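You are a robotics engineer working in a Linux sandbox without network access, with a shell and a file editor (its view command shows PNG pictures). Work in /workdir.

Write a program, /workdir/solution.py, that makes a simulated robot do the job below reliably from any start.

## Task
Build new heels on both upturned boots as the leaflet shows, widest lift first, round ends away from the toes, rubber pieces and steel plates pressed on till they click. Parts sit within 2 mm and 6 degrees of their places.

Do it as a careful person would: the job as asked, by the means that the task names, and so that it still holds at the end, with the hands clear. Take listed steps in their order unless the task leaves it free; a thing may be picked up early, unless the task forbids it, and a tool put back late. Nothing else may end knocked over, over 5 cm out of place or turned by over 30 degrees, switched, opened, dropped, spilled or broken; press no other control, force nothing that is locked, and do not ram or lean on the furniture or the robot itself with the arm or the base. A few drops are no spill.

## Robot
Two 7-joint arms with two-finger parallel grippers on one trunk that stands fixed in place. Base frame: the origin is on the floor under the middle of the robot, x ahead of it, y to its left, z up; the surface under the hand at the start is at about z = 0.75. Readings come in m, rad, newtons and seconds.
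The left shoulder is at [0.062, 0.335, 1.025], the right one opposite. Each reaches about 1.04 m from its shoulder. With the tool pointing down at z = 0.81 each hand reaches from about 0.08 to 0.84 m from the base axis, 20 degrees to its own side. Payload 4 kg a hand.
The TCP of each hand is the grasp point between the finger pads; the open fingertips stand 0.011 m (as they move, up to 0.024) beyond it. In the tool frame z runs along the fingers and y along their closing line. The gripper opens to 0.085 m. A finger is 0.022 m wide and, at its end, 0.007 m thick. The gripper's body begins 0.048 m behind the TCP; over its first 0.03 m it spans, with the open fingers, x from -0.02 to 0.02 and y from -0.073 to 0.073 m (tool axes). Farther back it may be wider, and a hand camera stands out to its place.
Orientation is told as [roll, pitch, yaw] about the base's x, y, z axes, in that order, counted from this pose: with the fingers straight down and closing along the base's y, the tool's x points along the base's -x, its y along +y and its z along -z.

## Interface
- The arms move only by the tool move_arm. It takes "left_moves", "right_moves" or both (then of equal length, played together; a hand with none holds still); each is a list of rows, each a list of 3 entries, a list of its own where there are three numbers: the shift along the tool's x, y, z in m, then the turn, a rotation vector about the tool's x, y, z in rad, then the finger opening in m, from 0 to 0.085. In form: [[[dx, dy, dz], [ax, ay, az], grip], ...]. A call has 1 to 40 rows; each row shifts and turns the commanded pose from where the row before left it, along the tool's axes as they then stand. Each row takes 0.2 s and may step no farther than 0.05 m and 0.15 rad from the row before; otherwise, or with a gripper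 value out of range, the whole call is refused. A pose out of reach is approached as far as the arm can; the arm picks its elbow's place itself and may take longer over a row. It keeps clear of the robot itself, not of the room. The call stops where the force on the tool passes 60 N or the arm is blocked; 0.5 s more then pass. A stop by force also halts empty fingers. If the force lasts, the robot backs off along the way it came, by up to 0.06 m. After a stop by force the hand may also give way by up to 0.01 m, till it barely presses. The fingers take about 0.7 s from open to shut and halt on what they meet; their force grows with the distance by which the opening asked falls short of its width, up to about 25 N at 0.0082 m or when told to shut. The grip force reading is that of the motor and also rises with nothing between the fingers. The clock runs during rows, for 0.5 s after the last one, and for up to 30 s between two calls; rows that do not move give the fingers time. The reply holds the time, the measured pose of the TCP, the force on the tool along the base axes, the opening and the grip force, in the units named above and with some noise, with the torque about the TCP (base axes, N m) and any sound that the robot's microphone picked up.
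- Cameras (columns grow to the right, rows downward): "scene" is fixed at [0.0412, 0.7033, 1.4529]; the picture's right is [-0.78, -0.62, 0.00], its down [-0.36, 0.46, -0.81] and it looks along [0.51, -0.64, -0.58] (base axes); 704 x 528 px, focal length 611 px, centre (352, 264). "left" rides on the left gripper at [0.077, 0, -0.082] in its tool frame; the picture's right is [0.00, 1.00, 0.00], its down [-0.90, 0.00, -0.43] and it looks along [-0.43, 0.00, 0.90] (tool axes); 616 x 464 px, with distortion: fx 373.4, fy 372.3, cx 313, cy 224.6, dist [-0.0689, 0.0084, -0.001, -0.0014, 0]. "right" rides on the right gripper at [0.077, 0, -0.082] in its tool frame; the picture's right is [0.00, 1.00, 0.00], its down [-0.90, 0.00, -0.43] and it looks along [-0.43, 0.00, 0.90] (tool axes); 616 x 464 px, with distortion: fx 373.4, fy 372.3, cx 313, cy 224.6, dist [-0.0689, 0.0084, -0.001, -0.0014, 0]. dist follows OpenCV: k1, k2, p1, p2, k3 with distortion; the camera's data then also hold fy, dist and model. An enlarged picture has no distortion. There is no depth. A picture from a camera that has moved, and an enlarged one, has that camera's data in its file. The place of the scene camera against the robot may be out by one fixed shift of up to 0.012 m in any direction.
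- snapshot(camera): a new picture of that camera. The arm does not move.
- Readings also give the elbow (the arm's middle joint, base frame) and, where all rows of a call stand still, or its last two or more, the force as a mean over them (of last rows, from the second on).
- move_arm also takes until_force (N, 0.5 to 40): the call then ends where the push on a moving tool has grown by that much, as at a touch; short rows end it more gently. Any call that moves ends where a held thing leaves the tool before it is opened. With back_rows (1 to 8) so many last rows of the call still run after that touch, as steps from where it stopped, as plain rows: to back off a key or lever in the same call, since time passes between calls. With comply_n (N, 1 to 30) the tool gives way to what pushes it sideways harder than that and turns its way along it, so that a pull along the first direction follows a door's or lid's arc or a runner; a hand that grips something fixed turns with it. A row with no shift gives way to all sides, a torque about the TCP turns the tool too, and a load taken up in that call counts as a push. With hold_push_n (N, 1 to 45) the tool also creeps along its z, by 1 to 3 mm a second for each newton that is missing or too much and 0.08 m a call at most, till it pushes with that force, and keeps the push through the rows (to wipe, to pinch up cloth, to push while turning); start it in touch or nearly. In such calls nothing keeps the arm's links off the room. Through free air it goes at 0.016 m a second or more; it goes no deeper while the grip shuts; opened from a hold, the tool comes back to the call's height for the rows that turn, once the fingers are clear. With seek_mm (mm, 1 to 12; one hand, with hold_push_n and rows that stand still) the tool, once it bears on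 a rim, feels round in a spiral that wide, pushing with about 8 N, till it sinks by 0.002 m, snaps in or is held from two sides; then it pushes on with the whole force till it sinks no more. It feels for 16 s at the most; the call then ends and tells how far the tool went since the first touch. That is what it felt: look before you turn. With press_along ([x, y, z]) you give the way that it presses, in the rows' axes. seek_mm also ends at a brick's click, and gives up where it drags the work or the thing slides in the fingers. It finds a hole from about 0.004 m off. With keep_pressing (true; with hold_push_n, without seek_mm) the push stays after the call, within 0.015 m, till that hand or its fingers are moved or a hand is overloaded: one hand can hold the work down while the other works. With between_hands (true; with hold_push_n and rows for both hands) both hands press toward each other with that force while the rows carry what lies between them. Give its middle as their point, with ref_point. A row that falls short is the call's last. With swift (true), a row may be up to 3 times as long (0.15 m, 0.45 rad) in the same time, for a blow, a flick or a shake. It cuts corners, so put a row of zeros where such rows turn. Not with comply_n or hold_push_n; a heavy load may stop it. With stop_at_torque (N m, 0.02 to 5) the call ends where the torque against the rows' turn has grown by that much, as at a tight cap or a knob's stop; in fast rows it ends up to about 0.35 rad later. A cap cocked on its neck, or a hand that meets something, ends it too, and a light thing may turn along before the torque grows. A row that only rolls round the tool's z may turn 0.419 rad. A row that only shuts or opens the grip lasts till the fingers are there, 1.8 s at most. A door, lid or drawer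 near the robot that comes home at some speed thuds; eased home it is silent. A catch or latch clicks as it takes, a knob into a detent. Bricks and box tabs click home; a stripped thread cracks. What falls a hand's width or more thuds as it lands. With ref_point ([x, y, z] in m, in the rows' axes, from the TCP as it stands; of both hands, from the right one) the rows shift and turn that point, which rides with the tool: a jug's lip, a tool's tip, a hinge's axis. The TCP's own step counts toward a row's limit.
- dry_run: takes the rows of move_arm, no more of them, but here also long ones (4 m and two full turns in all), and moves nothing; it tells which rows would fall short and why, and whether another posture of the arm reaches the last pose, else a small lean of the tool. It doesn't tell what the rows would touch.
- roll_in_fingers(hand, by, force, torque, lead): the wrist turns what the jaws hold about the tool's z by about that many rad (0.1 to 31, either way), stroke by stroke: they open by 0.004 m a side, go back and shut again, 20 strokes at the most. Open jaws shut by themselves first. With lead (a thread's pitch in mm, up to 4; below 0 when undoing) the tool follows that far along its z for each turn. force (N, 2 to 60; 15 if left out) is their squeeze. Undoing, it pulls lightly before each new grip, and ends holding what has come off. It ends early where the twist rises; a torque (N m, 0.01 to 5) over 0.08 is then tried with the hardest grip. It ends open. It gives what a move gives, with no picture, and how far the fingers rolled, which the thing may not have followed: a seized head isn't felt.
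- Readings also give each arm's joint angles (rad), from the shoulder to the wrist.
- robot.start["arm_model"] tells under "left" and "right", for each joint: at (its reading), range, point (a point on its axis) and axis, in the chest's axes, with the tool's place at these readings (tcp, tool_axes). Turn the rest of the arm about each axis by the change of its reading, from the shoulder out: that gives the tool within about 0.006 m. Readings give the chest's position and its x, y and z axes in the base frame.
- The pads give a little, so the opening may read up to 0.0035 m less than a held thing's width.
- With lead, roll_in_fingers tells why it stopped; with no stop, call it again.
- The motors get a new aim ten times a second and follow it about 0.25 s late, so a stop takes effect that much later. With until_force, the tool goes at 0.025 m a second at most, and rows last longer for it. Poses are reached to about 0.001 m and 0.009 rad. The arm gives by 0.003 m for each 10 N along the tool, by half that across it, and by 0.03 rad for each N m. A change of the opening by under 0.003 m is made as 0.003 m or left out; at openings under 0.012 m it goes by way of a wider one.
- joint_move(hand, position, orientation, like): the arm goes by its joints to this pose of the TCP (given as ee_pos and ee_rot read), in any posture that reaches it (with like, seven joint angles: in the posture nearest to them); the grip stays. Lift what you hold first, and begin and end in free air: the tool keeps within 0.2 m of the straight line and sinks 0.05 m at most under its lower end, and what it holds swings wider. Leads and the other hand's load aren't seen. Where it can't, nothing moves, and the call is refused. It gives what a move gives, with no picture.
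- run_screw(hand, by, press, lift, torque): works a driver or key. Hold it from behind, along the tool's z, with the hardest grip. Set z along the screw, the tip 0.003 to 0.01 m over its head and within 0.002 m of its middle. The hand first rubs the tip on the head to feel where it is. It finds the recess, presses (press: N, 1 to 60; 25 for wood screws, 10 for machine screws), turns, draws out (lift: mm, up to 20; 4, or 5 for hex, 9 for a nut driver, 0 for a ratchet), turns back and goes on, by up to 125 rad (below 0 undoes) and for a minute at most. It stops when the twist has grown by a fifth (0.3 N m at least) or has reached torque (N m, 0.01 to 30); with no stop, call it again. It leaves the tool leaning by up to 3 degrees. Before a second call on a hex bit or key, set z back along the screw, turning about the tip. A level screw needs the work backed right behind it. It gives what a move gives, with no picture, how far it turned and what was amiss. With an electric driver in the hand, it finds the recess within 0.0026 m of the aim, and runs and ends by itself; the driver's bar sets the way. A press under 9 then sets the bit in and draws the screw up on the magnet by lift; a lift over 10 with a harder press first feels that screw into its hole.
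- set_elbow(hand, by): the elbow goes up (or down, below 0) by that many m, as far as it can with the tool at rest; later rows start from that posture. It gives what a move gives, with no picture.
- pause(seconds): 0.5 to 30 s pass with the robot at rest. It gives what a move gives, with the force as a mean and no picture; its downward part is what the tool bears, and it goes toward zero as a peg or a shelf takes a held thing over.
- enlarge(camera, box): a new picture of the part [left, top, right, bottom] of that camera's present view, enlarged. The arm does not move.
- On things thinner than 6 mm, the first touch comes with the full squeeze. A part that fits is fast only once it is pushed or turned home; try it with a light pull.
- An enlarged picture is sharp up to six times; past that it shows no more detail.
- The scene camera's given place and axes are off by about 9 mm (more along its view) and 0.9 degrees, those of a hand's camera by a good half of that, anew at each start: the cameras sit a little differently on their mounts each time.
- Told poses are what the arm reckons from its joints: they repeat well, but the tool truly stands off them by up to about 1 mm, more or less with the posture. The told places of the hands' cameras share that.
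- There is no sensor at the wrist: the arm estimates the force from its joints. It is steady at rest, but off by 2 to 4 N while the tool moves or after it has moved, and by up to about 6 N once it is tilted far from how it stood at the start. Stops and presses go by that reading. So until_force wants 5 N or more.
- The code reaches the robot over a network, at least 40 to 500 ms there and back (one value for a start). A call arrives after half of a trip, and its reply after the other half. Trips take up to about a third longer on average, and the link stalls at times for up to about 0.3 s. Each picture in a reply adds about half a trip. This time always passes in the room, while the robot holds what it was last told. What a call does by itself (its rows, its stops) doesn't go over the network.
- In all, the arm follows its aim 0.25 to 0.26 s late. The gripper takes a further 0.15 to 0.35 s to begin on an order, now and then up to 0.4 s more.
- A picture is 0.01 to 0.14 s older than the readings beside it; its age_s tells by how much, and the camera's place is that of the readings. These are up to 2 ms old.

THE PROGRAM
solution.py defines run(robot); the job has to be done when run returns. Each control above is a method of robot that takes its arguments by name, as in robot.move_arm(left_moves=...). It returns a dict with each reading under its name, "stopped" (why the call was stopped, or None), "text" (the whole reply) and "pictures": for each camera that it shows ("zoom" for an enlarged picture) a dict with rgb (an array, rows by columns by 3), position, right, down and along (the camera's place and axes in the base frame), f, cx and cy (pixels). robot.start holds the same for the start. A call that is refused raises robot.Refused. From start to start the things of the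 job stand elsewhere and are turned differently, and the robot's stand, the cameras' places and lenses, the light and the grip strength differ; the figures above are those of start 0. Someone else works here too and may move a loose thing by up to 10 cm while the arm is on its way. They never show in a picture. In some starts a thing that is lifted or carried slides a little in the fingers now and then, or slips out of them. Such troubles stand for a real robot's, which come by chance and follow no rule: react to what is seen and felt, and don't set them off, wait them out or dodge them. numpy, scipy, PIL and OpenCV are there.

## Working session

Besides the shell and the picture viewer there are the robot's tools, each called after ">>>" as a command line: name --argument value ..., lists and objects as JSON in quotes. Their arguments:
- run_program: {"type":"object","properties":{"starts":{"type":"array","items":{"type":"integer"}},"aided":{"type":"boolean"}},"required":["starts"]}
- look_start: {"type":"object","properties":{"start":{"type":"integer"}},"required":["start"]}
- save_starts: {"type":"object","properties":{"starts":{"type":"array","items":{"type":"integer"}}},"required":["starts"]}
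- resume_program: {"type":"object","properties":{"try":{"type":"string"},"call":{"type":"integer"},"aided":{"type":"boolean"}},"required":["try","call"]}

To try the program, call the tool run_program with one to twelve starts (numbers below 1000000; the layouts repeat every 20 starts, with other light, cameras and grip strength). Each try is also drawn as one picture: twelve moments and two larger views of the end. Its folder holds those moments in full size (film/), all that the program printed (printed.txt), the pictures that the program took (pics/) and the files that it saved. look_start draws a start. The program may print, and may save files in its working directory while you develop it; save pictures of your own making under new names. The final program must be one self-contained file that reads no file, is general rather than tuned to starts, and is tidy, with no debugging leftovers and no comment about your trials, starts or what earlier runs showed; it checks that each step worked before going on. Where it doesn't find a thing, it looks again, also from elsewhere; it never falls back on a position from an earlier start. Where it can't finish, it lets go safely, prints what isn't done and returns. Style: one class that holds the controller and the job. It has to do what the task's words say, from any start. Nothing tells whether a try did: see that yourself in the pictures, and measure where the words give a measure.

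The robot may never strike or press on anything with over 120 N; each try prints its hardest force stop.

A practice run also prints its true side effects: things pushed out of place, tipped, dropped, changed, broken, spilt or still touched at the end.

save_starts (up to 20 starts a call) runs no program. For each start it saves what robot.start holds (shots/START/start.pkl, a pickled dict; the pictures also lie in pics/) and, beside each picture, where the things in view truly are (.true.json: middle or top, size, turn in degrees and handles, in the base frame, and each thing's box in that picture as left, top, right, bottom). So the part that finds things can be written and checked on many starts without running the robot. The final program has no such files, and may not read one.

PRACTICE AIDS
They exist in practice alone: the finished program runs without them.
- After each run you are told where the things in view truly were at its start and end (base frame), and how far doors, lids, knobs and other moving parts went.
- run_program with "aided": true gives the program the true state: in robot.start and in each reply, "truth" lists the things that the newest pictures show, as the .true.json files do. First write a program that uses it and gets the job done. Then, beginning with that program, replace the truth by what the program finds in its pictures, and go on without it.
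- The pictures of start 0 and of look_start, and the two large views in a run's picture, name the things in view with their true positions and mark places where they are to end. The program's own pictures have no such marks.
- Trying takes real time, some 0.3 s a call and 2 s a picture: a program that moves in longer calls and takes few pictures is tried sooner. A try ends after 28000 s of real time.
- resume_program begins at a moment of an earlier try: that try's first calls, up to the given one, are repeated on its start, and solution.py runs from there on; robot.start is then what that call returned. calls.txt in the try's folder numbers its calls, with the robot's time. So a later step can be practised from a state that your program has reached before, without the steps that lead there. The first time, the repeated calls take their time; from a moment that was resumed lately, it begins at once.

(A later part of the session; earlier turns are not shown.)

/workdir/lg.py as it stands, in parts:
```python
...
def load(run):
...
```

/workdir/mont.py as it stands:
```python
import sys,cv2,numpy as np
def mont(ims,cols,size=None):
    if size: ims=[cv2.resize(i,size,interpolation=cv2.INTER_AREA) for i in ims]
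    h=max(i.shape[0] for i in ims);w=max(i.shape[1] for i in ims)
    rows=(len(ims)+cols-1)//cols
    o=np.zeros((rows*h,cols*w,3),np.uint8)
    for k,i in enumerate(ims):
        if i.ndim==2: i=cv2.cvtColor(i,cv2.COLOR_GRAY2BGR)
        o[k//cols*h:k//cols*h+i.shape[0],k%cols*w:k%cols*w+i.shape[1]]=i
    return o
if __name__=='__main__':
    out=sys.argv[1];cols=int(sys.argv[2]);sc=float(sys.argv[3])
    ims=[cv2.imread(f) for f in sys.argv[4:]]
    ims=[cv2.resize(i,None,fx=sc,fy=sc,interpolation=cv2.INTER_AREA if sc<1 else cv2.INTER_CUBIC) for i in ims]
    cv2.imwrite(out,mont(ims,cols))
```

```bash
cd /workdir && sed -n 470,900p core.py
```

```text
        fits = []
        for lean in leans:
            fits += self.find(view, piece, turned(around, piece.middle, lean), radius, swing, **options)
            if fits and fits[-1].quality > 0.9:
                break
        return max(fits, key=lambda fit: fit.quality, default=None)

    def laid_on(self, view, fit, rest):
        """The fitted pose, slid along the line of sight into the plane of the pose rest.

        The plate is too small and too bright for a picture to tell its distance; what it rests on has to.
        """
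        eye = between(rest, view.tool @ self.mount[view.hand])[:3, 3]
        local = between(rest, fit.pose)
        ray = apply(local, fit.piece.middle) - eye
        return rest @ frame(eye - ray * eye[2] / ray[2], (0, 0, yaw_of(local))) @ frame(-fit.piece.middle)

    def scan(self, view, piece, top, **options):
        """The fits of the piece anywhere in the picture, with its top face at about this height."""
        camera = view.tool @ self.mount[view.hand]
        drop = camera[2, 3] - top
        middle = camera[:3, 3] - camera[:3, 2] * drop / camera[2, 2]
        return self.find(view, piece, frame(middle - piece.middle), 0.8 * drop, count=3, height=0.008, **options)

    def note(self, *things):
        pass

    # Finding the work

    def survey(self):
        """Finds two of each part and gives each hand those on its side."""
        found = {piece.name: [] for piece in LAYERS}

        def take_in(view):
            for piece in LAYERS:
                known = found[piece.name]
                if len(known) < 2:
                    for fit in self.scan(view, piece, MAT_LEVEL + BLOCK_HEIGHT + piece.thick):
                        if all(np.linalg.norm(between(pose, fit.pose)[:2, 3]) > 0.12 for pose in known):
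                            known.append(level(fit.pose))

        def missing():
            return [name for name, known in found.items() if len(known) < 2]

        for hand in SIDE:
            take_in(self.view(hand, self.robot.start["pictures"][hand]))
        for (y, x), hand in product(product((0.2, 0.35, 0.08), (0.45, 0.55, 0.35)), SIDE):
            if missing():
                self.travel(hand, frame((x, SIDE[hand] * y, BENCH + 0.4)) @ TOOL_DOWN)
                take_in(self.look(hand))
        if missing():
            raise Trouble("not found twice: " + ", ".join(missing()))
        for name, known in found.items():
            for hand, pose in zip(SIDE, sorted(known[:2], key=lambda pose: -pose[1, 3])):
                self.home[hand, name] = pose

    def calibrate(self, hand):
        """Finds how the camera really sits on the hand, from views of the lying parts from several sides."""
        pieces = LAYERS[:4]
        middle = np.mean([apply(self.home[hand, p.name], p.middle) for p in pieces], axis=0)
        sightings, views = [], []

        def unpack(values):
            mount = self.mount[hand] @ frame(values[:3], values[3:6])
            return mount, [self.home[hand, p.name] @ frame(v[:3], (0, 0, v[3]))
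                           for p, v in zip(pieces, values[6:].reshape(-1, 4))]

        def errors(values):
            mount, poses = unpack(values)
            return [self.misfit(match, poses[k], mount) * np.sqrt(match.weight) for k, match in sightings]

        def enough():
            return len({id(match.view) for _, match in sightings}) >= 5 and len(sightings) >= 10

        values = np.zeros(6 + 4 * len(pieces))
        for yaw, tilt, distance in [(0, 0.4, 0.31), (0.25, -0.2, 0.34), (0.5, 0.2, 0.31), (1, -0.2, 0.34), (1, 0.35, 0.31),
                                    (0.75, 0.1, 0.33), (0.5, -0.2, 0.35), (0.2, 0.2, 0.33)]:
            self.travel(hand, self.viewpoint(hand, middle, distance, SIDE[hand] * yaw * np.pi, tilt))
            views.append(self.look(hand))
            for k, piece in enumerate(pieces):
                for fit in self.find(views[-1], piece, self.home[hand, piece.name], 0.035, 0.35, lean=0.02):
                    sightings.append((k, fit.matches[0]))
            while enough():
                values = least_squares(lambda v: np.concatenate(errors(v) + [10 * v]), values,
                                       loss="soft_l1", f_scale=0.5, x_scale=0.001).x
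                spread = [np.sqrt(np.mean(error ** 2)) for error in errors(values)]
                if max(spread) < 0.7:
                    break
                sightings.pop(int(np.argmax(spread)))
            if enough():
                break
        else:
            raise Trouble(f"the {hand} camera could not be calibrated")
        self.note("calibrated", hand, values[:6] * 1000, len(sightings), max(spread))
        self.mount[hand], poses = unpack(values)
        self.calibrated.add(hand)
        for piece, pose in zip(pieces, poses):
            self.home[hand, piece.name] = pose
        plate = self.home[hand, PLATE.name]
        plate = raised(plate, self.block_level(hand) + PLATE.thick - plate[2, 3])
        fits = [(fit.quality, self.laid_on(view, fit, plate)) for view in views for fit in self.find(view, PLATE, plate, 0.035, 0.35)]
        self.home[hand, PLATE.name] = max(fits, key=lambda pair: pair[0])[1] if fits else plate
        self.place.update({key: pose for key, pose in self.home.items() if key[0] == hand})
        self.note("homes", *[self.home[hand, p.name] for p in LAYERS])

    def block_level(self, hand):
        """The height of the blocks that the parts lie on, as this hand's camera sees it."""
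        return np.median([self.home[hand, piece.name][2, 3] - piece.thick for piece in LAYERS[:4]])

    def top(self, hand):
        """The uppermost finished layer of a heel and its height over the seat."""
        layers = LAYERS[:self.done[hand]]
        return (layers or [SEAT])[-1], sum(layer.thick for layer in layers)

    def find_boots(self, hand):
        """Finds the two heels, side by side, from above; they stand between the two sets of parts."""
        middle = np.mean([self.home[side, name][:3, 3] for side in SIDE for name in SNAP_FITS], axis=0)
        for x, y, tilt in [(0, 0, 0.1), (-0.08, 0, 0.4), (0.06, 0, 0.2), (0, 0.1, 0.2), (0, -0.1, 0.2), (-0.15, 0, 0.2)]:
            self.travel(hand, self.viewpoint(hand, (middle[0] + x, middle[1] + y, SEAT_LEVEL), 0.25, np.pi, tilt))
            view = self.look(hand)
            seats = [[raised(level(fit.pose), -height) for fit in self.scan(view, piece, SEAT_LEVEL + height, least=0.7)]
                     for piece, height in map(self.top, SIDE)]
            self.note("boots", *seats[0])
            for left, right in product(*seats):
                gap = between(left, right)
                if abs(yaw_of(gap)) < 0.2 and abs(gap[0, 3]) < 0.03 and -0.2 < gap[1, 3] < -0.08 and left[1, 3] > right[1, 3]:
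                    self.seat = {"left": left, "right": right}
                    return
        raise Trouble("the boots were not found")

    def goal(self, hand):
        """The place of the layer that this hand adds next."""
        return raised(self.seat[hand], self.top(hand)[1] + LAYERS[self.done[hand]].thick)

    def is_on_heel(self, hand, pose):
        """Whether the next layer, in this pose, has its holes on the pegs or its pins in the holes."""
        piece = LAYERS[self.done[hand]]
        error = between(self.goal(hand) @ frame(piece.middle), pose @ frame(piece.middle))
        return (np.linalg.norm(error[:2, 3]) < 0.003 and abs(yaw_of(error)) < 0.1 and lean_of(error) < 0.25
                and -0.004 < error[2, 3] < self.entry(hand) - 0.001)

    def entry(self, hand):
        """How high over its place the next layer is when its holes meet the pegs or its pins the holes."""
        return PIN_LENGTH if LAYERS[self.done[hand]] is PLATE else PEG_HEIGHT - self.top(hand)[1]

    def measure(self, hand, piece, around, radius, swing):
        """The pose of a lying piece from a new picture, or None; it counts as level unless it clearly leans."""
        view = self.look(hand)
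        fit = self.find_leaning(view, piece, level(around), radius, swing, [(0, 0, 0)], least=0.65)
        if not fit or fit.quality < 0.8:
            leans = [(0, 0, 0), *(size * np.array([np.cos(a), np.sin(a), 0]) for size in (0.25, 0.5) for a in np.arange(8) * np.pi / 4)]
            leaning = self.find_leaning(view, piece, level(around), radius, swing, leans, lean=0.15, reach=0.003)
            if leaning and lean_of(leaning.pose) > 0.08 and leaning.quality > (fit.quality + 0.08 if fit else 0):
                fit = leaning
        self.note("measured", hand, fit)
        if fit and piece is PLATE and lean_of(fit.pose) < 0.08:
            for rest in (self.home[hand, piece.name], raised(self.goal(hand), 0.0007)):
                if np.linalg.norm(between(rest, fit.pose)[:3, 3]) < 0.012:
                    return self.laid_on(view, fit, rest)
        return fit and fit.pose

    def is_on_block(self, hand, piece, pose):
        offset = between(self.home[hand, piece.name], pose)[:3, 3]
        return np.linalg.norm(offset[:2]) < 0.012 and abs(offset[2]) < 0.006 and lean_of(pose) < 0.08

    def search(self, hand, piece, near):
        """Looks for a lost piece from above, ever farther from this point, and yields where it may be."""
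        other = next(side for side in SIDE if side != hand)
        index = [layer.name for layer in LAYERS].index(piece.name)
        twin = self.seat[other] if self.done[other] > index else self.place[other, piece.name]
        grid = [apply(self.seat[hand], (x, SIDE[hand] * y, 0)) for x in (-0.2, -0.05, 0.12) for y in (-0.03, 0.12, 0.28)]
        for x, y, _ in [near] + sorted(grid, key=lambda point: np.linalg.norm((point - near)[:2])):
            try:
                self.travel(hand, self.viewpoint(hand, (x, y, MAT_LEVEL), 0.36, np.pi, 0.35))
            except Trouble:
                continue
            view = self.look(hand)
            levels = [MAT_LEVEL + 0.004 + piece.thick]
            if any(np.linalg.norm(seat[:2, 3] - (x, y)) < 0.16 for seat in self.seat.values()):
                levels += [self.seat[hand][2, 3] + piece.thick, self.seat[hand][2, 3] + PEG_HEIGHT + piece.thick]
            fits = [fit for top in levels for fit in self.scan(view, piece, top, least=0.55, lean=0.2, reach=0.004)]
            self.note("search", hand, *fits)
            for fit in sorted(fits, key=lambda fit: -fit.quality * fit.likeness):
                if np.linalg.norm(between(twin, fit.pose)[:2, 3]) > 0.025:
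                    yield fit.pose

    def locate(self, hand, piece):
        """Brings the open hand over the piece and measures it, searching for it if it is not where it was."""
        last = self.place[hand, piece.name]
        for guess in chain([] if hand in self.lost else [last], self.search(hand, piece, apply(last, piece.middle))):
            target, width = self.grasp(hand, piece, guess)
            self.grip[hand] = min(width + 0.02, OPEN)
            self.travel(hand, target @ frame((0, 0, -0.06)))
            pose = self.measure(hand, piece, guess, 0.03, 0.35)
            if pose is not None:
                self.place[hand, piece.name] = pose
                self.lost.discard(hand)
                return pose
        raise Trouble(f"the {hand} {piece.name} is nowhere to be seen")

    # Handling

    def hold(self, hand, piece, overhang, way=0):
        """One of four ways to take a piece by its edges, the one for fitting first: the tool in its frame, and the span."""
        across, along = ((0.011, 0, 0), piece.size[1]), (piece.middle, piece.size[0])
        outward = np.pi + SIDE[hand] * np.pi / 2
        if piece is PLATE:
            ways = [(along, outward), (along, -outward), (along, outward), (along, -outward)]
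        else:
            ways = [(across, np.pi), (across, 0), (along, outward), (along, -outward)]
        (point, width), yaw = ways[way]
        height = self.tip(width) + self.extra[hand] - piece.thick - overhang
        return frame(np.add(point, (0, 0, height)), (0, 0, yaw)) @ TOOL_DOWN, width

    def grasp(self, hand, piece, pose):
        """The tool pose that takes the lying piece and keeps the hand off the boots, and the span that it grips."""
        overhang = piece.overhang if self.is_on_block(hand, piece, pose) else -0.0005
        if piece is PLATE:
            pose = frame(apply(pose, piece.middle), (0, 0, yaw_of(pose))) @ frame(-piece.middle)
        options = []
        for lean, way in product((0, 0.3, -0.3, 0.6, -0.6), range(4)):
            tool, width = self.hold(hand, piece, overhang - 0.011 * np.sin(abs(lean)), way)
            tool = turned(pose @ tool, (0, 0, self.tip(width)), (0, lean, 0))
            if abs(self.wrist_after(hand, tool)[0]) < 2.95:
                options.append((min(self.clearance(tool, width + 0.02), 0.006), -len(options), tool, width))
        return max(options, key=lambda option: option[:2])[2:]

    def pick(self, hand, piece):
        """Takes the piece that the hand hovers over."""
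        pose = self.place[hand, piece.name]
        target, width = self.grasp(hand, piece, pose)
        self.go(hand, target @ frame((0, 0, -0.03)), rest=0)
        self.go(hand, target, step=0.01, until_force=15)
        self.settle(hand, target, [(0, 0, self.tip(width))], 0.001)
        seen = self.measure(hand, piece, pose, 0.01, 0.1)
        if seen is None or np.linalg.norm(between(pose, seen)[:3, 3]) > 0.005:
            raise Trouble(f"the {hand} {piece.name} is no longer between the fingers")
        self.set_grip(hand, 0)
        self.clicked = False
        self.held[hand] = piece, between(self.tool(hand), seen)
        self.note("gripped", self.width(hand), between(TOOL_DOWN, self.held[hand][1]))
        if not -0.006 < self.width(hand) - width < 0.003:
            del self.held[hand]
            raise Trouble(f"the fingers did not close well on the {hand} {piece.name}")
        self.go(hand, self.tool(hand) @ frame((0, 0, -0.03)), step=0.02)
        self.check_held(hand, self.look(hand))

    def check_held(self, hand, view):
        """Measures how the piece now lies in the fingers; it may have slid, or swung about their closing line."""
        piece, pose = self.held[hand]
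        closing = pose[1, :3]
        fit = self.find_leaning(view, as_held(piece, view.width), view.tool @ pose, 0.012, 0.1,
                                [swing * closing for swing in (0, 0.15, -0.15, 0.3, -0.3, 0.5, -0.5)],
                                least=0.65, in_hand=True, lean=0.04 + 0.16 * abs(closing[:2]), reach=0.003)
        if fit is None or view.width < 0.008:
            raise Trouble(f"the {hand} {piece.name} is not seen in the fingers")
        change = between(view.tool @ pose @ frame(piece.middle), fit.pose @ frame(piece.middle))
        if piece is PLATE and abs(change[2, 3]) < 0.0055 and lean_of(change) < 0.12:
            self.note("plate free", fit, change)
            fit.pose = self.laid_on(view, fit, view.tool @ pose)
        self.held[hand] = piece, between(view.tool, fit.pose)
        self.note("held", hand, fit, between(TOOL_DOWN, self.held[hand][1]), self.overhang(hand))

    def overhang(self, hand):
        """How far the fingertips stand out beyond the underside of the held piece."""
        piece, pose = self.held[hand]
        half, reach = self.width(hand) / 2, self.tip(self.width(hand)) + self.extra[hand]
        corners = [(x, y, reach) for x in (-0.011, 0.011) for y in (-half, half)]
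        return -piece.thick - apply(np.linalg.inv(pose), corners)[:, 2].min()

    def check_hold_fits(self, hand):
        piece, pose = self.held[hand]
        error = pose @ self.hold(hand, piece, piece.overhang)[0]
        if np.linalg.norm(turn_of(error)) > 0.3 or self.overhang(hand) > min(self.entry(hand) - 0.002, 0.008):
            raise Trouble(f"the {hand} {piece.name} lies badly in the fingers")

    def release(self, hand):
        """Opens the fingers and draws them back."""
        self.set_grip(hand, self.width(hand) + 0.014)
        self.held.pop(hand, None)
        self.move(hand, self.tool(hand) @ frame((0, 0, -0.05)), step=0.025)

    def put_back(self, hand):
        """Sets the held piece level on its block."""
        piece, pose = self.held[hand]
        home = self.home[hand, piece.name]
        yaws = (0, np.pi) if piece is PLATE else (0, 0.8, -0.8, 1.6, -1.6, np.pi)
        places = [turned(home, piece.middle, (0, 0, yaw)) for yaw in yaws]
        place = max(places, key=lambda place: min(self.clearance(place @ np.linalg.inv(pose), self.width(hand) + 0.014), 0.006)
                    - (abs(self.wrist_after(hand, place @ np.linalg.inv(pose))[0]) > 2.95))
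        target = place @ np.linalg.inv(pose)
        self.travel(hand, raised(target, 0.03))
        self.move(hand, raised(target, -0.01), step=0.003, rest=0, until_force=8)
        self.place[hand, piece.name] = place
        self.release(hand)

    def free_hand(self, hand):
        """Leaves the hand empty and in free air; what it still holds goes back on its block."""
        while hand in self.held:
            self.call("pause", seconds=1.0)
            piece, pose = self.held[hand]
            if self.width(hand) < 0.008:
                self.place[hand, piece.name] = self.tool(hand) @ pose
                self.lost.add(hand)
                del self.held[hand]
            else:
                self.put_back(hand)
        self.set_grip(hand, max(self.width(hand) + 0.014, 0.04))
        self.rise(hand, 0.04)

    # Building

    def check_heel(self, hand, view):
        """Measures the top of the heel in a view from above and gives the place of the next layer."""
        below, height = self.top(hand)
        fits = self.find(view, below, raised(self.seat[hand], height), 0.012, 0.1, least=0.6, height=0.01 if below is SEAT else 0.001)
        if not fits:
            return None
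        self.note("below", hand, fits[0], between(self.seat[hand], fits[0].pose))
        seen = raised(level(fits[0].pose), -height)
        if below is SEAT or below is RUBBER or np.linalg.norm(between(self.seat[hand], seen)[:2, 3]) > 0.002:
            self.seat[hand] = seen if below is SEAT else raised(seen, self.seat[hand][2, 3] - seen[2, 3])
        return self.goal(hand)

    def put_on(self, hand, piece):
        """Lowers the held piece onto the pegs, or with its pins into their holes, and lets go of it there."""
        entry = self.entry(hand)

        def carrying(height):
            return raised(self.goal(hand), height) @ np.linalg.inv(self.held[hand][1])

        def has_entered():
            if self.width(hand) < 0.008:
                raise Trouble(f"the {hand} {piece.name} slipped out of the fingers")
            height = self.tool(hand)[2, 3] - carrying(0)[2, 3]
            return self.clicked or height < (entry + max(self.overhang(hand), 0.0015)) / 2

        self.check_hold_fits(hand)
        for _ in range(3):
            self.travel(hand, carrying(entry + 0.03) @ frame((-0.05, 0, 0)))
            view = self.look(hand)
            self.check_held(hand, view)
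            if self.check_heel(hand, view) is not None:
                break
            self.find_boots(hand)
        else:
            raise Trouble(f"the {hand} heel is not seen")
        self.go(hand, carrying(entry + 0.02), carrying(entry + 0.005), step=0.02)
        for _ in range(3):
            self.check_held(hand, self.look(hand))
            self.check_hold_fits(hand)
            holes = [(x, y, -piece.thick) for x, y, _ in (PIN_HOLES if piece is PLATE else PEG_HOLES)]
            self.settle(hand, carrying(entry + 0.005), apply(self.held[hand][1], holes), 0.0005)
            self.note("aimed", between(self.goal(hand), self.tool(hand) @ self.held[hand][1]))
            self.move(hand, carrying(-0.006), step=0.002, rest=0, until_force=10)
            self.note("lowered", between(self.goal(hand), self.tool(hand) @ self.held[hand][1]), self.state[hand + "_contact_force"], self.clicked)
            if not has_entered():
                self.send(hand, [np.eye(4)] * 3, hold_push_n=30 if piece.name in SNAP_FITS else 12, seek_mm=4)
                self.note("sought", between(self.goal(hand), self.tool(hand) @ self.held[hand][1]), self.state["stopped"], self.clicked)
            if has_entered():
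                self.place[hand, piece.name] = self.goal(hand)
                self.release(hand)
                return
            self.go(hand, raised(self.tool(hand), 0.005), carrying(entry + 0.005), step=0.02)
        raise Trouble(f"the {hand} {piece.name} does not go on")

    def press(self, hand, piece, force):
        """Pushes the piece down with the fingertips, which straddle the pegs."""
        width = 0.0 if piece is PLATE else 0.02
        self.grip[hand] = width
        tool = self.hold(hand, piece, 0)[0]
        tool[2, 3] = self.tip(width) + self.extra[hand]
        target = self.goal(hand) @ tool
        self.travel(hand, raised(target, self.entry(hand) + 0.015))
        self.set_grip(hand, width)
        self.go(hand, raised(target, self.entry(hand) + 0.003))
        self.move(hand, raised(target, -0.03), step=0.003, rest=0, until_force=force)
        self.call("pause", seconds=0.5)
        self.note("pressed", between(target, self.tool(hand)), self.state[hand + "_contact_force"], self.width(hand), self.clicked)
        if piece is RUBBER and self.clicked:
            self.extra[hand] += self.tool(hand)[2, 3] - target[2, 3]
        self.rise(hand, 0.02)

    def inspect(self, hand, piece):
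        """Looks at the newly set piece and tells how high over its place it lies."""
        goal = self.goal(hand)
        tool, width = self.hold(hand, piece, 0)
        self.grip[hand] = min(width + 0.03, OPEN)
        for height, aside in [(0.045, 0), (0.05, -0.05)]:
            self.travel(hand, raised(goal @ tool, height) @ frame((aside, 0, 0)))
            pose = self.measure(hand, piece, goal, 0.012, 0.1)
            self.note("result", hand, pose is not None and between(goal, pose))
            if pose is not None and self.is_on_heel(hand, pose):
                return apply(between(goal, pose), piece.points)[:, 2].max()
        raise Trouble(f"the {hand} {piece.name} does not sit on the heel")

    def secure(self, hand, piece):
        """Presses the piece on till it clicks, or till it lies flat if it is a lift."""
        for force in (32, 40, 40, None):
            gap = self.inspect(hand, piece)
            if self.clicked if piece.name in SNAP_FITS else gap < 0.0025:
                return
            if force:
                self.press(hand, piece, force)
        raise Trouble(f"the {hand} {piece.name} does not go home")

    def add_layer(self, hand, piece):
        """Fits one piece, beginning anew after each mishap."""
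        self.clicked = False
        for _ in range(8):
            try:
                if not self.is_on_heel(hand, self.locate(hand, piece)):
                    self.pick(hand, piece)
                    self.put_on(hand, piece)
                self.secure(hand, piece)
                self.done[hand] += 1
                return
            except Trouble as trouble:
                print(f"Trying again: {trouble}.")
                self.note("TROUBLE", trouble)
                self.free_hand(hand)
        raise Trouble(f"the {hand} {piece.name} could not be fitted")

    def build(self):
        for count, piece in enumerate(LAYERS):
            for hand in SIDE:
                if self.done[hand] == count:
                    self.add_layer(hand, piece)
                    self.park(hand)

    def run(self):
```

```bash
cd /workdir && sed -n 900,930p core.py; for s in 5 10; do echo == $s; cat runs/013_start$s/printed.txt | head -30; tail -30 runs/013_start$s/notes.txt | cut -c1-260; done; ls runs/013_start5
```

```text
    def run(self):
        try:
            self.survey()
            for hand in SIDE:
                self.park(hand)
            for hand in SIDE:
                self.calibrate(hand)
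                self.park(hand)
            self.find_boots("left")
            self.build()
            print("Both heels are built.")
        except (Trouble, self.robot.Refused) as trouble:
            print(f"Stopped: {trouble}.")
            self.give_up()

    def give_up(self):
        """Lets go safely and tells what is not done."""
        for hand in SIDE:
            for step in (self.free_hand, self.park):
                try:
                    step(hand)
                except (Trouble, self.robot.Refused) as trouble:
                    print(f"While clearing the hands: {trouble}.")
            if self.done[hand] < len(LAYERS):
                print(f"Not done on the {hand} boot:", ", ".join(piece.name for piece in LAYERS[self.done[hand]:]))


def run(robot):
    Cobbler(robot).run()
== 5
Trying again: the left hand did not reach its aim.
Trying again: the left hand did not reach its aim.
Trying again: the left steel plate is no longer between the fingers.
Trying again: the left hand did not reach its aim.
Trying again: the left hand did not reach its aim.
Trying again: the left hand did not reach its aim.
Trying again: the left hand did not reach its aim.
Trying again: the left hand did not reach its aim.
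Stopped: the left steel plate could not be fitted.
Not done on the left boot: steel plate
Not done on the right boot: steel plate
#385 search left steel plate q0.66 s1.00 c0.97 <363.4 484.9 767.7 | 0.8 -0.1 -0.4> steel plate q0.62 s1.00 c0.96 <363.1 647.4 766.8 | -0.9 -0.3 -0.3> steel plate q0.60 s1.00 c0.98 <363.3 511.9 767.2 | 0.1 0.1 0.2>
#388 measured left None
#391 measured left None
#394 measured left None
#397 search left steel plate q0.60 s1.00 c0.98 <206.5 369.6 766.1 | -0.8 1.8 179.4>
#398 TROUBLE the left hand did not reach its aim
#400 checkpoint
#403 measured left None
#406 search left steel plate q0.70 s1.00 c0.94 <363.2 596.8 765.8 | -6.8 0.8 0.2> steel plate q0.68 s1.00 c0.96 <363.6 484.9 767.3 | -0.0 0.6 -0.1> steel plate q0.66 s1.00 c0.98 <363.5 403.4 766.0 | 1.9 0.3 -0.0>
#409 measured left None
#412 measured left None
#415 measured left None
#418 search left steel plate q0.66 s1.00 c0.98 <206.7 374.0 766.2 | -1.5 3.1 179.4> steel plate q0.60 s1.00 c0.99 <206.8 341.0 766.3 | 1.2 2.7 -179.5>
#419 TROUBLE the left hand did not reach its aim
#421 checkpoint
#424 measured left None
#427 search left steel plate q0.68 s1.00 c0.98 <363.1 513.4 767.0 | -0.4 0.0 0.1> steel plate q0.64 s1.00 c0.97 <362.7 269.7 767.2 | -0.4 0.4 -0.9> steel plate q0.64 s1.00 c0.96 <362.8 649.1 766.8 | -0.0 0.0 -0.1>
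#430 measured left None
#433 measured left None
#436 measured left None
#439 search left steel plate q0.62 s1.00 c0.95 <205.7 372.6 765.1 | -1.8 5.1 178.9>
#440 TROUBLE the left hand did not reach its aim
#442 checkpoint
#445 measured left None
#448 search left steel plate q0.70 s1.00 c0.98 <363.3 430.8 767.5 | -0.3 -0.2 -0.4> steel plate q0.68 s1.00 c0.96 <363.4 484.0 766.8 | -0.7 0.4 0.4> steel plate q0.60 s1.00 c0.98 <363.1 268.6 766.5 | 3.2 -0.2 -0.2>
#451 measured left None
#454 measured left None
#457 measured left None
#460 search left steel plate q0.66 s1.00 c0.98 <205.5 368.0 764.6 | -1.3 6.1 179.4> steel plate q0.58 s1.00 c0.98 <364.1 510.3 767.4 | 2.4 1.0 -0.3>
#461 TROUBLE the left hand did not reach its aim
== 10
Trying again: the right hand did not reach its aim.
Trying again: the right hand did not reach its aim.
Trying again: the right hand did not reach its aim.
Trying again: the right hand did not reach its aim.
Trying again: the right hand did not reach its aim.
Trying again: the right hand did not reach its aim.
Trying again: the right hand did not reach its aim.
Trying again: the right hand did not reach its aim.
Stopped: the right wide lift could not be fitted.
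Not done on the left boot: medium lift, narrow lift, rubber piece, steel plate
Not done on the right boot: wide lift, medium lift, narrow lift, rubber piece, steel plate
#124 checkpoint
#127 measured right wide lift q0.98 s1.00 c0.98 <347.9 -68.0 774.9 | 0.0 0.0 -6.2>
#131 measured right wide lift q0.99 s1.00 c0.88 <347.9 -68.8 774.7 | 0.2 0.2 -6.4>
#132 gripped 0.0593 <11.4 0.5 -9.7 | 0.4 0.4 179.8>
#135 held right wide lift q0.94 s1.00 c0.80 <345.7 -70.5 805.4 | -4.0 0.2 -7.5> <12.7 2.4 -8.9 | -3.8 0.4 178.8> 0.0061
#136 TROUBLE the right hand did not reach its aim
#143 checkpoint
#146 measured right wide lift q1.00 s1.00 c0.98 <347.3 -68.9 774.7 | 0.1 -0.0 -6.0>
#150 measured right wide lift q0.99 s1.00 c0.88 <347.3 -69.3 774.9 | 0.2 0.1 -6.2>
#151 gripped 0.0593 <11.0 0.9 -9.0 | 0.1 0.1 179.6>
#154 held right wide lift q0.93 s1.00 c0.83 <346.3 -71.4 805.0 | -0.4 0.8 -6.6> <12.0 2.6 -9.3 | -0.5 0.8 179.3> 0.0041
#155 TROUBLE the right hand did not reach its aim
#162 checkpoint
#165 measured right wide lift q0.99 s1.00 c0.97 <347.0 -68.5 774.8 | 0.0 0.0 -6.0>
#169 measured right wide lift q1.00 s1.00 c0.90 <347.3 -68.9 774.9 | 0.2 0.1 -6.1>
#170 gripped 0.0600 <10.8 0.1 -9.4 | 0.2 0.3 179.7>
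#173 held right wide lift q0.93 s1.00 c0.82 <345.7 -71.3 804.8 | 0.7 0.9 -8.5> <11.7 2.2 -9.6 | 0.7 1.0 177.3> 0.0038
#174 TROUBLE the right hand did not reach its aim
#181 checkpoint
#184 measured right wide lift q1.00 s1.00 c0.98 <347.7 -69.1 774.5 | 0.1 0.0 -5.7>
#189 measured right wide lift q1.00 s1.00 c0.90 <347.8 -69.9 775.1 | 0.2 0.2 -6.0>
#190 gripped 0.0593 <11.7 1.2 -9.2 | 0.0 0.1 -180.0>
#193 held right wide lift q0.95 s1.00 c0.76 <345.9 -71.4 804.8 | -1.7 0.5 -7.4> <12.9 2.4 -9.0 | -1.8 0.3 178.6> 0.0050
#194 TROUBLE the right hand did not reach its aim
#201 checkpoint
#204 measured right wide lift q1.00 s1.00 c0.98 <347.6 -68.6 774.6 | 0.0 -0.0 -5.5>
#208 measured right wide lift q0.99 s1.00 c0.88 <347.4 -69.2 775.0 | 0.2 0.2 -5.6>
#209 gripped 0.0593 <11.2 0.6 -9.2 | 0.1 0.2 180.0>
#212 held right wide lift q0.94 s1.00 c0.76 <346.0 -71.7 804.6 | -0.1 -0.3 -6.5> <12.6 2.6 -9.3 | -0.2 -0.3 179.1> 0.0042
#213 TROUBLE the right hand did not reach its aim
calls.txt
ck128.pkl
ck153.pkl
ck179.pkl
ck203.pkl
ck243.pkl
ck282.pkl
ck303.pkl
ck348.pkl
ck358.pkl
ck379.pkl
ck400.pkl
ck421.pkl
ck442.pkl
ck49.pkl
ck75.pkl
ck99.pkl
film
film.png
log.pkl
notes.txt
pics
printed.txt
solution.py
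```

```bash
cd /workdir && for s in 8; do echo == $s; cat runs/013_start$s/printed.txt | head -30; tail -70 runs/013_start$s/notes.txt | cut -c1-260; done
```

```text
== 8
Trying again: the left steel plate does not sit on the heel.
Trying again: the fingers did not close well on the left steel plate.
Trying again: the left hand did not reach its aim.
Trying again: the left hand did not reach its aim.
Trying again: the left steel plate is no longer between the fingers.
Trying again: the left steel plate is no longer between the fingers.
Trying again: the left steel plate is no longer between the fingers.
Trying again: the left hand did not reach its aim.
Stopped: the left steel plate could not be fitted.
Not done on the left boot: steel plate
Not done on the right boot: steel plate
#263 lowered <-0.5 -0.1 1.7 | -0.2 -0.2 -0.1> [0.70 -2.50 1.40] False
#268 measured right rubber piece q0.87 s1.00 c0.98 <567.7 -47.4 951.4 | -0.0 0.1 -0.1>
#268 result right <0.3 -0.2 1.8 | -0.0 0.1 0.2>
#273 pressed <-0.5 -0.2 -0.2 | -0.1 0.1 -0.1> [0.50 -2.30 -0.30] 0.0197 True
#277 measured right rubber piece q0.90 s1.00 c0.97 <567.2 -47.3 950.0 | -0.0 0.0 -0.2>
#277 result right <-0.3 -0.1 0.5 | -0.0 0.0 0.0>
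#278 checkpoint
#281 measured left steel plate q0.92 s1.00 c0.97 <660.0 249.6 775.5 | 0.0 -0.0 0.5>
#285 measured left steel plate q0.98 s1.00 c0.84 <659.9 248.4 774.0 | 0.0 -0.0 0.8>
#286 gripped 0.0185 <0.7 13.6 -17.4 | 0.0 0.2 90.3>
#289 plate free steel plate q0.97 s1.00 c0.86 <658.7 247.9 805.2 | -0.8 -0.2 0.7> <0.0 0.7 1.7 | -0.8 -0.4 -0.1>
#289 held left steel plate q0.97 s1.00 c0.86 <658.7 246.6 803.3 | 0.0 0.2 0.7> <1.3 13.7 -17.4 | 0.0 0.2 90.2> 0.0024
#292 plate free steel plate q1.00 s1.00 c0.94 <567.3 27.4 989.8 | -0.7 0.7 2.2> <0.1 -2.0 0.9 | -0.7 0.5 1.5>
#292 held left steel plate q1.00 s1.00 c0.94 <567.3 26.7 989.0 | 0.0 0.2 2.2> <3.6 13.8 -17.4 | 0.0 0.2 91.7> 0.0024
#292 below left rubber piece q0.75 s1.00 c0.98 <564.9 78.6 950.6 | 0.0 -0.0 0.6> <-1.9 -0.2 26.8 | 0.0 -0.0 0.1>
#295 plate free steel plate q0.97 s1.00 c0.94 <565.2 81.6 966.9 | 0.4 0.3 -0.6> <0.1 2.6 3.2 | 0.5 0.6 -1.0>
#295 held left steel plate q0.97 s1.00 c0.94 <565.2 79.2 963.9 | -0.2 -0.3 -0.6> <3.7 14.0 -17.4 | 0.0 0.2 90.7> 0.0024
#298 aimed <0.1 0.3 9.8 | -0.2 -0.3 -0.2>
#299 lowered <0.3 0.5 2.3 | -0.1 -0.1 0.3> [4.10 -0.90 1.10] False
#304 measured left steel plate q0.98 s1.00 c0.92 <567.2 85.0 955.8 | -1.2 23.3 0.3>
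#304 result left <2.4 6.3 2.0 | -1.2 23.3 -0.4>
#307 measured left steel plate q0.89 s1.00 c0.92 <566.9 81.8 948.6 | -0.6 33.1 0.4>
#307 result left <2.0 3.1 -5.3 | -0.6 33.1 -0.3>
#307 TROUBLE the left steel plate does not sit on the heel
#309 checkpoint
#312 measured left steel plate q0.92 s1.00 c0.92 <567.5 81.6 949.0 | 0.0 33.6 0.8>
#316 measured left steel plate q0.92 s1.00 c0.95 <567.2 83.8 952.8 | -5.2 24.1 -1.8>
#317 gripped 0.0043 <-2.3 9.5 -28.1 | -4.9 24.7 87.2>
#317 TROUBLE the fingers did not close well on the left steel plate
#319 checkpoint
#322 measured left None
#325 search left steel plate q0.72 s1.00 c0.99 <346.5 98.5 766.5 | -0.1 3.2 -44.6> steel plate q0.66 s1.00 c0.99 <352.1 104.0 766.9 | 2.7 -0.6 -46.0> steel plate q0.66 s1.00 c0.77 <340.9 106.2 770.2 | 5.7 -4.3 138.0> steel plate q0.57 s0.87 c0.81 <458.7 104.4 
#328 measured left None
#331 measured left None
#334 measured left None
#337 measured left steel plate q0.72 s0.74 c0.92 <496.0 97.3 922.6 | -0.0 -0.0 131.7>
#338 TROUBLE the left hand did not reach its aim
#340 checkpoint
#342 TROUBLE the left hand did not reach its aim
#344 checkpoint
#348 measured left None
#351 search left steel plate q0.75 s1.00 c0.99 <314.0 101.7 766.9 | -1.3 4.5 -44.0> steel plate q0.70 s1.00 c0.79 <304.3 108.4 766.2 | -0.7 1.7 135.1> steel plate q0.62 s1.00 c0.99 <319.5 107.6 766.7 | -0.2 1.1 -44.5> steel plate q0.62 s1.00 c0.81 <418.1 81.0 
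#354 measured left None
#357 measured left None
#360 measured left None
#363 measured left None
#366 measured left steel plate q0.66 s1.00 c0.84 <415.5 93.5 963.5 | 0.0 0.0 -87.5>
#370 measured left None
#370 TROUBLE the left steel plate is no longer between the fingers
#372 checkpoint
#375 measured left None
#378 search left steel plate q0.72 s1.00 c0.97 <254.4 118.5 766.9 | -0.3 1.5 -44.3> steel plate q0.66 s1.00 c0.98 <364.5 360.3 767.3 | 2.1 3.5 -0.1> steel plate q0.64 s1.00 c0.99 <213.8 117.5 764.9 | -1.0 4.2 178.9> steel plate q0.69 s0.91 c0.98 <406.7 256.4 9
#381 measured left None
#384 measured left steel plate q0.70 s0.89 c0.86 <376.3 248.1 924.0 | 0.0 0.0 0.8>
#388 measured left None
#388 TROUBLE the left steel plate is no longer between the fingers
#390 checkpoint
#393 measured left steel plate q0.75 s1.00 c1.00 <361.1 230.8 925.4 | 11.9 -9.2 -1.6>
#397 measured left None
#397 TROUBLE the left steel plate is no longer between the fingers
#399 checkpoint
#402 measured left None
#405 search left steel plate q0.68 s1.00 c0.99 <360.5 497.1 767.0 | 1.5 1.3 0.3> steel plate q0.68 s1.00 c1.00 <361.1 416.4 767.3 | 2.9 -0.1 0.4> steel plate q0.66 s1.00 c0.99 <200.5 235.6 765.7 | 0.1 2.8 -179.8>
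#408 measured left None
#411 measured left None
#414 measured left None
#417 search left steel plate q0.68 s1.00 c0.97 <205.2 202.3 767.1 | 1.4 -0.8 -178.9> steel plate q0.68 s1.00 c0.99 <362.3 404.9 767.6 | 1.2 1.3 -0.1> steel plate q0.57 s1.00 c0.97 <205.5 213.9 767.7 | -0.2 -0.9 -179.9>
#420 measured left None
#423 measured left steel plate q0.68 s1.00 c0.99 <179.9 171.5 766.7 | -0.0 -0.0 -179.5>
#424 TROUBLE the left hand did not reach its aim
```

```bash
cd /workdir && cat > sh.py <<'E'
import sys,numpy as np
from lg import load
L=load(sys.argv[1]); a,b=map(int,sys.argv[2].split(':')); h=sys.argv[3] if len(sys.argv)>3 else 'left'
for i in range(a,min(b+1,len(L))):
    k,ar,r=L[i]
    if 'left_ee_pos' not in r: print(i,k,ar); continue
    rows=ar.get('left_moves') or ar.get('right_moves') or []
    o={x:y for x,y in ar.items() if 'moves' not in x}
    print(i,k,[x[0] for x in ar if 'moves' in x],len(rows),o,'t%.1f'%r['time_s'],np.round(np.array(r[h+'_ee_pos'])*1000,1),np.round(np.degrees(r[h+'_ee_rot']),1),'w%.4f'%r[h+'_width'],'F',r[h+'_contact_force'],'J',np.round(r[h+'_joint angles'],2),r.get('stopped'),r.get('heard'))
    if len(sys.argv)>4: print('    ',r['text'][:int(sys.argv[4])].replace('\n',' | '))
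E
python3 sh.py 13.10 133:138 right 300; python3 sh.py 13.10 135:136 left; sed -n 1,22p runs/013_start10/notes.txt | cut -c1-200; echo; grep -n -B6 -m1 TROUBLE runs/013_start5/notes.txt | cut -c1-200
```

```text
133 move_arm ['r'] 3 {} t229.4 [358.6 -69.5 814.4] [  0.2   0.2 173.7] w0.0593 F [0.2, -0.3, -0.5] J [ 3.03 -1.14  1.7   2.02  1.22  1.29 -1.94] None None
     time_s: 229.4 | left_ee_pos: [0.4003, 0.4173, 1.0408] | left_ee_rot: [-0.003, 0.0, -3.133] | left_contact_force: [-0.8, 0.3, -1.3] | left_torque: [-0.18, -0.06, -0.06] | left_width: 0.0847 | left_grasp_force: 0.0 | left_joint angles: [0.892, 0.478, 1.676, 1.777, -0.476, 1.433, 0.859] | left_elbow: [0.1951, 0.183, 1
134 pause [] 0 {'seconds': 0.5} t230.7 [358.6 -69.5 814.3] [  0.2   0.2 173.7] w0.0593 F [0.2, -0.2, -0.4] J [ 3.03 -1.14  1.7   2.02  1.22  1.29 -1.94] None None
     time_s: 230.7 | left_ee_pos: [0.4003, 0.4173, 1.0408] | left_ee_rot: [-0.003, 0.0, -3.133] | left_contact_force: [-0.9, 0.2, -1.3] | left_mean force: [-1.0, 0.26, -1.26] | left_torque: [-0.15, -0.07, -0.07] | left_width: 0.0847 | left_grasp_force: 0.2 | left_joint angles: [0.892, 0.478, 1.676, 1.777, -0.476, 1.433,
135 snapshot {'camera': 'right'}
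136 move_arm ['r'] 11 {} t233.6 [390.1 -19.1 998.2] [ -1.8   0.3 176.9] w0.0593 F [-1.7, 0.2, 0.2] J [ 3.06 -0.81  1.62  1.59  0.82  1.49 -1.52] None None
     time_s: 233.6 | left_ee_pos: [0.4003, 0.4174, 1.0407] | left_ee_rot: [-0.003, 0.0, -3.133] | left_contact_force: [-1.1, 0.6, -0.8] | left_torque: [-0.21, -0.16, -0.04] | left_width: 0.0847 | left_grasp_force: 0.1 | left_joint angles: [0.892, 0.478, 1.676, 1.777, -0.476, 1.433, 0.859] | left_elbow: [0.1951, 0.183, 1
137 pause [] 0 {'seconds': 1.0} t235.3 [390.1 -19.1 998.1] [ -1.7   0.3 176.9] w0.0593 F [-1.6, 0.2, 0.1] J [ 3.06 -0.81  1.62  1.59  0.82  1.49 -1.52] None None
     time_s: 235.3 | left_ee_pos: [0.4003, 0.4174, 1.0408] | left_ee_rot: [-0.003, 0.0, -3.133] | left_contact_force: [-1.0, 0.6, -0.8] | left_mean force: [-0.96, 0.59, -0.85] | left_torque: [-0.21, -0.16, -0.05] | left_width: 0.0847 | left_grasp_force: 0.1 | left_joint angles: [0.892, 0.478, 1.676, 1.777, -0.476, 1.433
138 move_arm ['r'] 9 {} t237.9 [359.2 -67.5 813.7] [ -4.1   0.6 174.9] w0.0593 F [0.8, -0.5, 0.9] J [ 3.   -0.97  1.86  2.08  1.16  1.01 -1.84] None None
     time_s: 237.9 | left_ee_pos: [0.4003, 0.4173, 1.0408] | left_ee_rot: [-0.003, 0.0, -3.133] | left_contact_force: [-0.3, 0.2, -0.1] | left_torque: [-0.15, -0.02, -0.06] | left_width: 0.0847 | left_grasp_force: 0.1 | left_joint angles: [0.892, 0.476, 1.676, 1.777, -0.476, 1.433, 0.859] | left_elbow: [0.1951, 0.183, 1
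135 snapshot {'camera': 'right'}
136 move_arm ['r'] 11 {} t233.6 [ 400.3  417.4 1040.7] [  -0.2    0.  -179.5] w0.0847 F [-1.1, 0.6, -0.8] J [ 0.89  0.48  1.68  1.78 -0.48  1.43  0.86] None None
#23 calibrated left [0.61 -3.15 4.89 -9.18 -6.17 -2.31] 19 0.6029
#23 homes <347.2 299.4 774.3 | 0.0 0.0 6.1> <346.7 395.1 774.5 | 0.0 0.0 0.4> <447.7 300.8 774.8 | 0.0 0.0 -5.7> <447.2 395.8 777.1 | 0.0 0.0 0.4> <563.2 348.6 772.6 | 0.0 0.0 0.5>
#39 calibrated right [6.80 -3.65 11.66 -9.05 -16.12 -0.59] 19 0.6869
#39 homes <346.4 -69.3 775.2 | 0.0 0.0 -6.2> <346.1 -165.0 775.4 | 0.0 0.0 -0.4> <446.7 -70.5 775.4 | 0.0 0.0 5.7> <446.5 -165.6 777.1 | 0.0 0.0 -0.1> <562.5 -117.5 773.3 | 0.0 0.0 0.5>
#43 boots <467.5 51.3 922.0 | 0.0 0.0 0.3> <466.7 175.8 922.0 | 0.0 0.0 -0.0>
#43 checkpoint
#46 measured left wide lift q1.00 s1.00 c0.98 <348.9 298.9 774.3 | 0.0 -0.0 6.3>
#50 measured left wide lift q1.00 s1.00 c0.91 <349.6 298.6 774.2 | 0.1 0.2 6.2>
#51 gripped 0.0593 <11.1 0.4 -9.4 | -0.0 0.3 179.9>
#54 held left wide lift q0.89 s1.00 c0.80 <349.2 297.3 804.4 | -1.7 1.5 6.0> <11.3 1.5 -8.7 | -1.9 1.6 179.7> 0.0054
#57 held left wide lift q0.90 s1.00 c0.79 <417.1 175.2 981.0 | 0.0 -0.4 0.0> <11.2 1.5 -8.7 | -1.8 1.4 179.8> 0.0054
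#57 below left heel seat q0.97 s1.00 c0.92 <469.1 175.7 921.8 | 0.0 0.0 0.2> <2.5 -0.1 -0.2 | 0.0 0.0 0.2>
#60 held left wide lift q0.84 s1.00 c0.79 <469.1 175.8 957.0 | 0.0 -0.1 0.5> <11.2 1.5 -8.6 | -1.9 1.3 179.8> 0.0055
#60 aimed <-0.1 0.0 29.1 | 0.0 -0.1 0.2>
#61 lowered <0.2 -0.2 7.1 | -0.1 -0.1 0.2> [-0.30 -1.50 1.30] False
#66 measured left wide lift q0.84 s1.00 c0.83 <469.0 175.8 928.1 | 0.0 0.1 0.5>
#66 result left <-0.2 0.1 0.3 | 0.0 0.1 0.3>
#67 checkpoint
#70 measured right wide lift q1.00 s1.00 c0.98 <346.9 -71.9 774.4 | 0.0 -0.0 -6.3>
#74 measured right wide lift q0.99 s1.00 c0.88 <347.2 -72.0 774.8 | 0.2 0.2 -6.5>
#75 gripped 0.0587 <11.3 0.6 -9.4 | 0.1 0.1 179.9>
#78 held right wide lift q0.93 s1.00 c0.80 <345.9 -74.3 804.6 | 0.2 0.9 -6.9> <12.4 2.7 -9.8 | 0.1 0.8 179.5> 0.0035

113-#285 measured left None
114-#288 search left steel plate q0.74 s1.00 c0.96 <363.4 468.8 767.6 | 1.1 -0.2 -0.5> steel plate q0.70 s1.00 c0.97 <362.8 632.1 766.5 | 1.0 -0.8 -0.4> steel plate q0.68 s1.00 c0.98 <363.3 387.5 767.
115-#291 measured left None
116-#294 measured left None
117-#297 measured left None
118-#300 search left steel plate q0.68 s1.00 c0.95 <206.0 372.6 765.8 | -1.1 3.8 179.8> steel plate q0.64 s1.00 c0.96 <363.9 526.2 767.0 | 0.5 0.7 -0.1>
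119:#301 TROUBLE the left hand did not reach its aim
```

```bash
cd /workdir && python3 lg.py 13.5 280:301 0.75; sed -n 100,114p runs/013_start5/notes.txt | cut -c1-200; sed -n 1,6p runs/013_start5/notes.txt | cut -c1-260; python3 -c "
from lg import load
L=load('13.5'); m=L[0][2]['arm_model']
import pprint; pprint.pprint(m,width=200)"
```

```text
#251 gripped 0.0484 <10.7 0.5 -12.6 | -0.2 -0.2 -179.9>
#254 held right rubber piece q0.91 s1.00 c0.71 <544.0 -262.0 807.6 | 1.5 -0.1 0.9> <11.4 -0.6 -12.5 | 1.3 0.2 -179.3> 0.0014
#257 held right rubber piece q0.89 s1.00 c0.73 <514.9 -45.7 985.7 | 0.1 0.4 0.6> <11.4 -0.6 -12.4 | 1.6 0.5 -179.4> 0.0017
#257 below right narrow lift q0.72 s1.00 c0.90 <565.4 -45.4 942.7 | 0.0 -0.0 0.2> <0.7 0.3 18.5 | 0.0 -0.0 -0.1>
#260 held right rubber piece q0.87 s1.00 c0.79 <564.2 -45.9 962.7 | 0.2 -0.5 0.0> <11.1 -0.6 -11.2 | 1.7 -0.1 -179.5> 0.0023
#266 aimed <-0.5 0.4 11.4 | -0.1 -0.1 0.0>
#267 lowered <0.1 0.0 2.0 | -0.1 -0.1 0.0> [0.50 0.00 0.60] False
#272 measured right rubber piece q0.81 s1.00 c0.72 <565.0 -45.7 951.8 | -0.0 -0.0 0.6>
#272 result right <0.3 0.1 1.7 | -0.0 -0.0 0.3>
#277 pressed <0.9 0.5 1.3 | -0.2 0.2 0.4> [-0.60 -0.30 1.10] 0.0200 True
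#281 measured right rubber piece q0.86 s1.00 c0.69 <564.6 -46.1 950.1 | -0.0 0.0 0.2>
#281 result right <-0.1 -0.4 -0.1 | -0.0 0.0 -0.0>
#282 checkpoint
#285 measured left None
#288 search left steel plate q0.74 s1.00 c0.96 <363.4 468.8 767.6 | 1.1 -0.2 -0.5> steel plate q0.70 s1.00 c0.97 <362.8 632.1 766.5 | 1.0 -0.8 -0.4> steel plate q0.68 s1.00 c0.98 <363.3 387.5 767.2 | 
#17 calibrated left [-3.57 -4.97 -2.14 -14.81 5.55 11.56] 20 0.4476
#17 homes <445.8 199.2 774.9 | 0.0 0.0 5.7> <445.8 295.0 775.1 | 0.0 0.0 -0.1> <546.2 199.9 775.2 | 0.0 0.0 -6.1> <546.4 294.9 776.8 | 0.0 0.0 -0.1> <371.9 418.9 773.0 | 0.0 0.0 0.2>
#33 calibrated right [-4.83 2.37 -3.48 5.55 8.68 -9.66] 20 0.5100
#33 homes <443.8 -169.5 776.0 | 0.0 0.0 -5.6> <444.3 -265.3 776.1 | 0.0 0.0 0.2> <544.1 -169.6 775.9 | 0.0 0.0 6.4> <544.6 -264.7 777.5 | 0.0 0.0 0.4> <656.4 246.7 774.0 | 0.0 0.0 1.0>
#37 boots <566.6 77.1 924.7 | 0.0 0.0 -0.6>
#40 boots <565.6 76.5 922.8 | 0.0 0.0 -1.1> <592.3 80.9 931.8 | 0.0 0.0 -179.8>
{'left': {'at': [-0.2227, 0.26494, -0.82833, 1.32348, 0.19338, 1.63345, 2.56738],
          'axis': [[0.0, 0.0, -1.0], [-0.2208, 0.9753, 0.0], [0.2554, 0.0578, 0.9651], [0.5442, 0.8165, -0.1929], [0.8373, -0.5428, 0.0647], [0.544, 0.8391, -0.0012], [0.0011, -0.0022, -1.0]],
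          'point': [[0.06, 0.33, -0.1284], [0.0588, 0.3352, 0.0], [0.1111, 0.3536, 0.203], [0.1614, 0.3606, 0.4073], [0.3324, 0.2422, 0.422], [0.421, 0.1846, 0.4289], [0.4211, 0.1841, 0.2614]],
          'range': [[-3.05433, 3.05433], [-2.19911, 2.19911], [-3.05433, 3.05433], [0.03491, 2.53073], [-3.05433, 3.05433], [-2.04204, 2.04204], [-3.05433, 3.05433]],
          'slides': [False, False, False, False, False, False, False],
          'tcp': [0.4213, 0.1838, 0.1194],
          'tool_axes': [[-1.0, 0.001, -0.0011], [0.001, 1.0, -0.0022], [0.0011, -0.0022, -1.0]]},
 'right': {'at': [-0.03508, 0.25325, -0.59673, 1.34774, 0.13963, 1.5872, 2.59792],
           'axis': [[0.0, 0.0, 1.0], [0.0351, 0.9994, 0.0], [-0.2504, 0.0088, -0.9681], [-0.5146, 0.8458, 0.1408], [-0.8551, -0.5183, -0.012], [-0.5184, 0.8552, 0.0017], [0.0046, 0.0008, 1.0]],
           'point': [[0.06, -0.33, -0.1284],
                     [0.0598, -0.3354, 0.0],
                     [0.1123, -0.3436, 0.2037],
                     [0.1617, -0.3401, 0.4082],
                     [0.3366, -0.2266, 0.4116],
                     [0.4271, -0.1716, 0.4129],
                     [0.4263, -0.1716, 0.2454]],
           'range': [[-3.05433, 3.05433], [-2.19911, 2.19911], [-3.05433, 3.05433], [0.03491, 2.53073], [-3.05433, 3.05433], [-2.04204, 2.04204], [-3.05433, 3.05433]],
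           'slides': [False, False, False, False, False, False, False],
           'tcp': [0.4256, -0.1717, 0.1034],
           'tool_axes': [[-1.0, -0.0013, 0.0046], [-0.0013, 1.0, -0.0008], [-0.0046, -0.0008, -1.0]]}}
```

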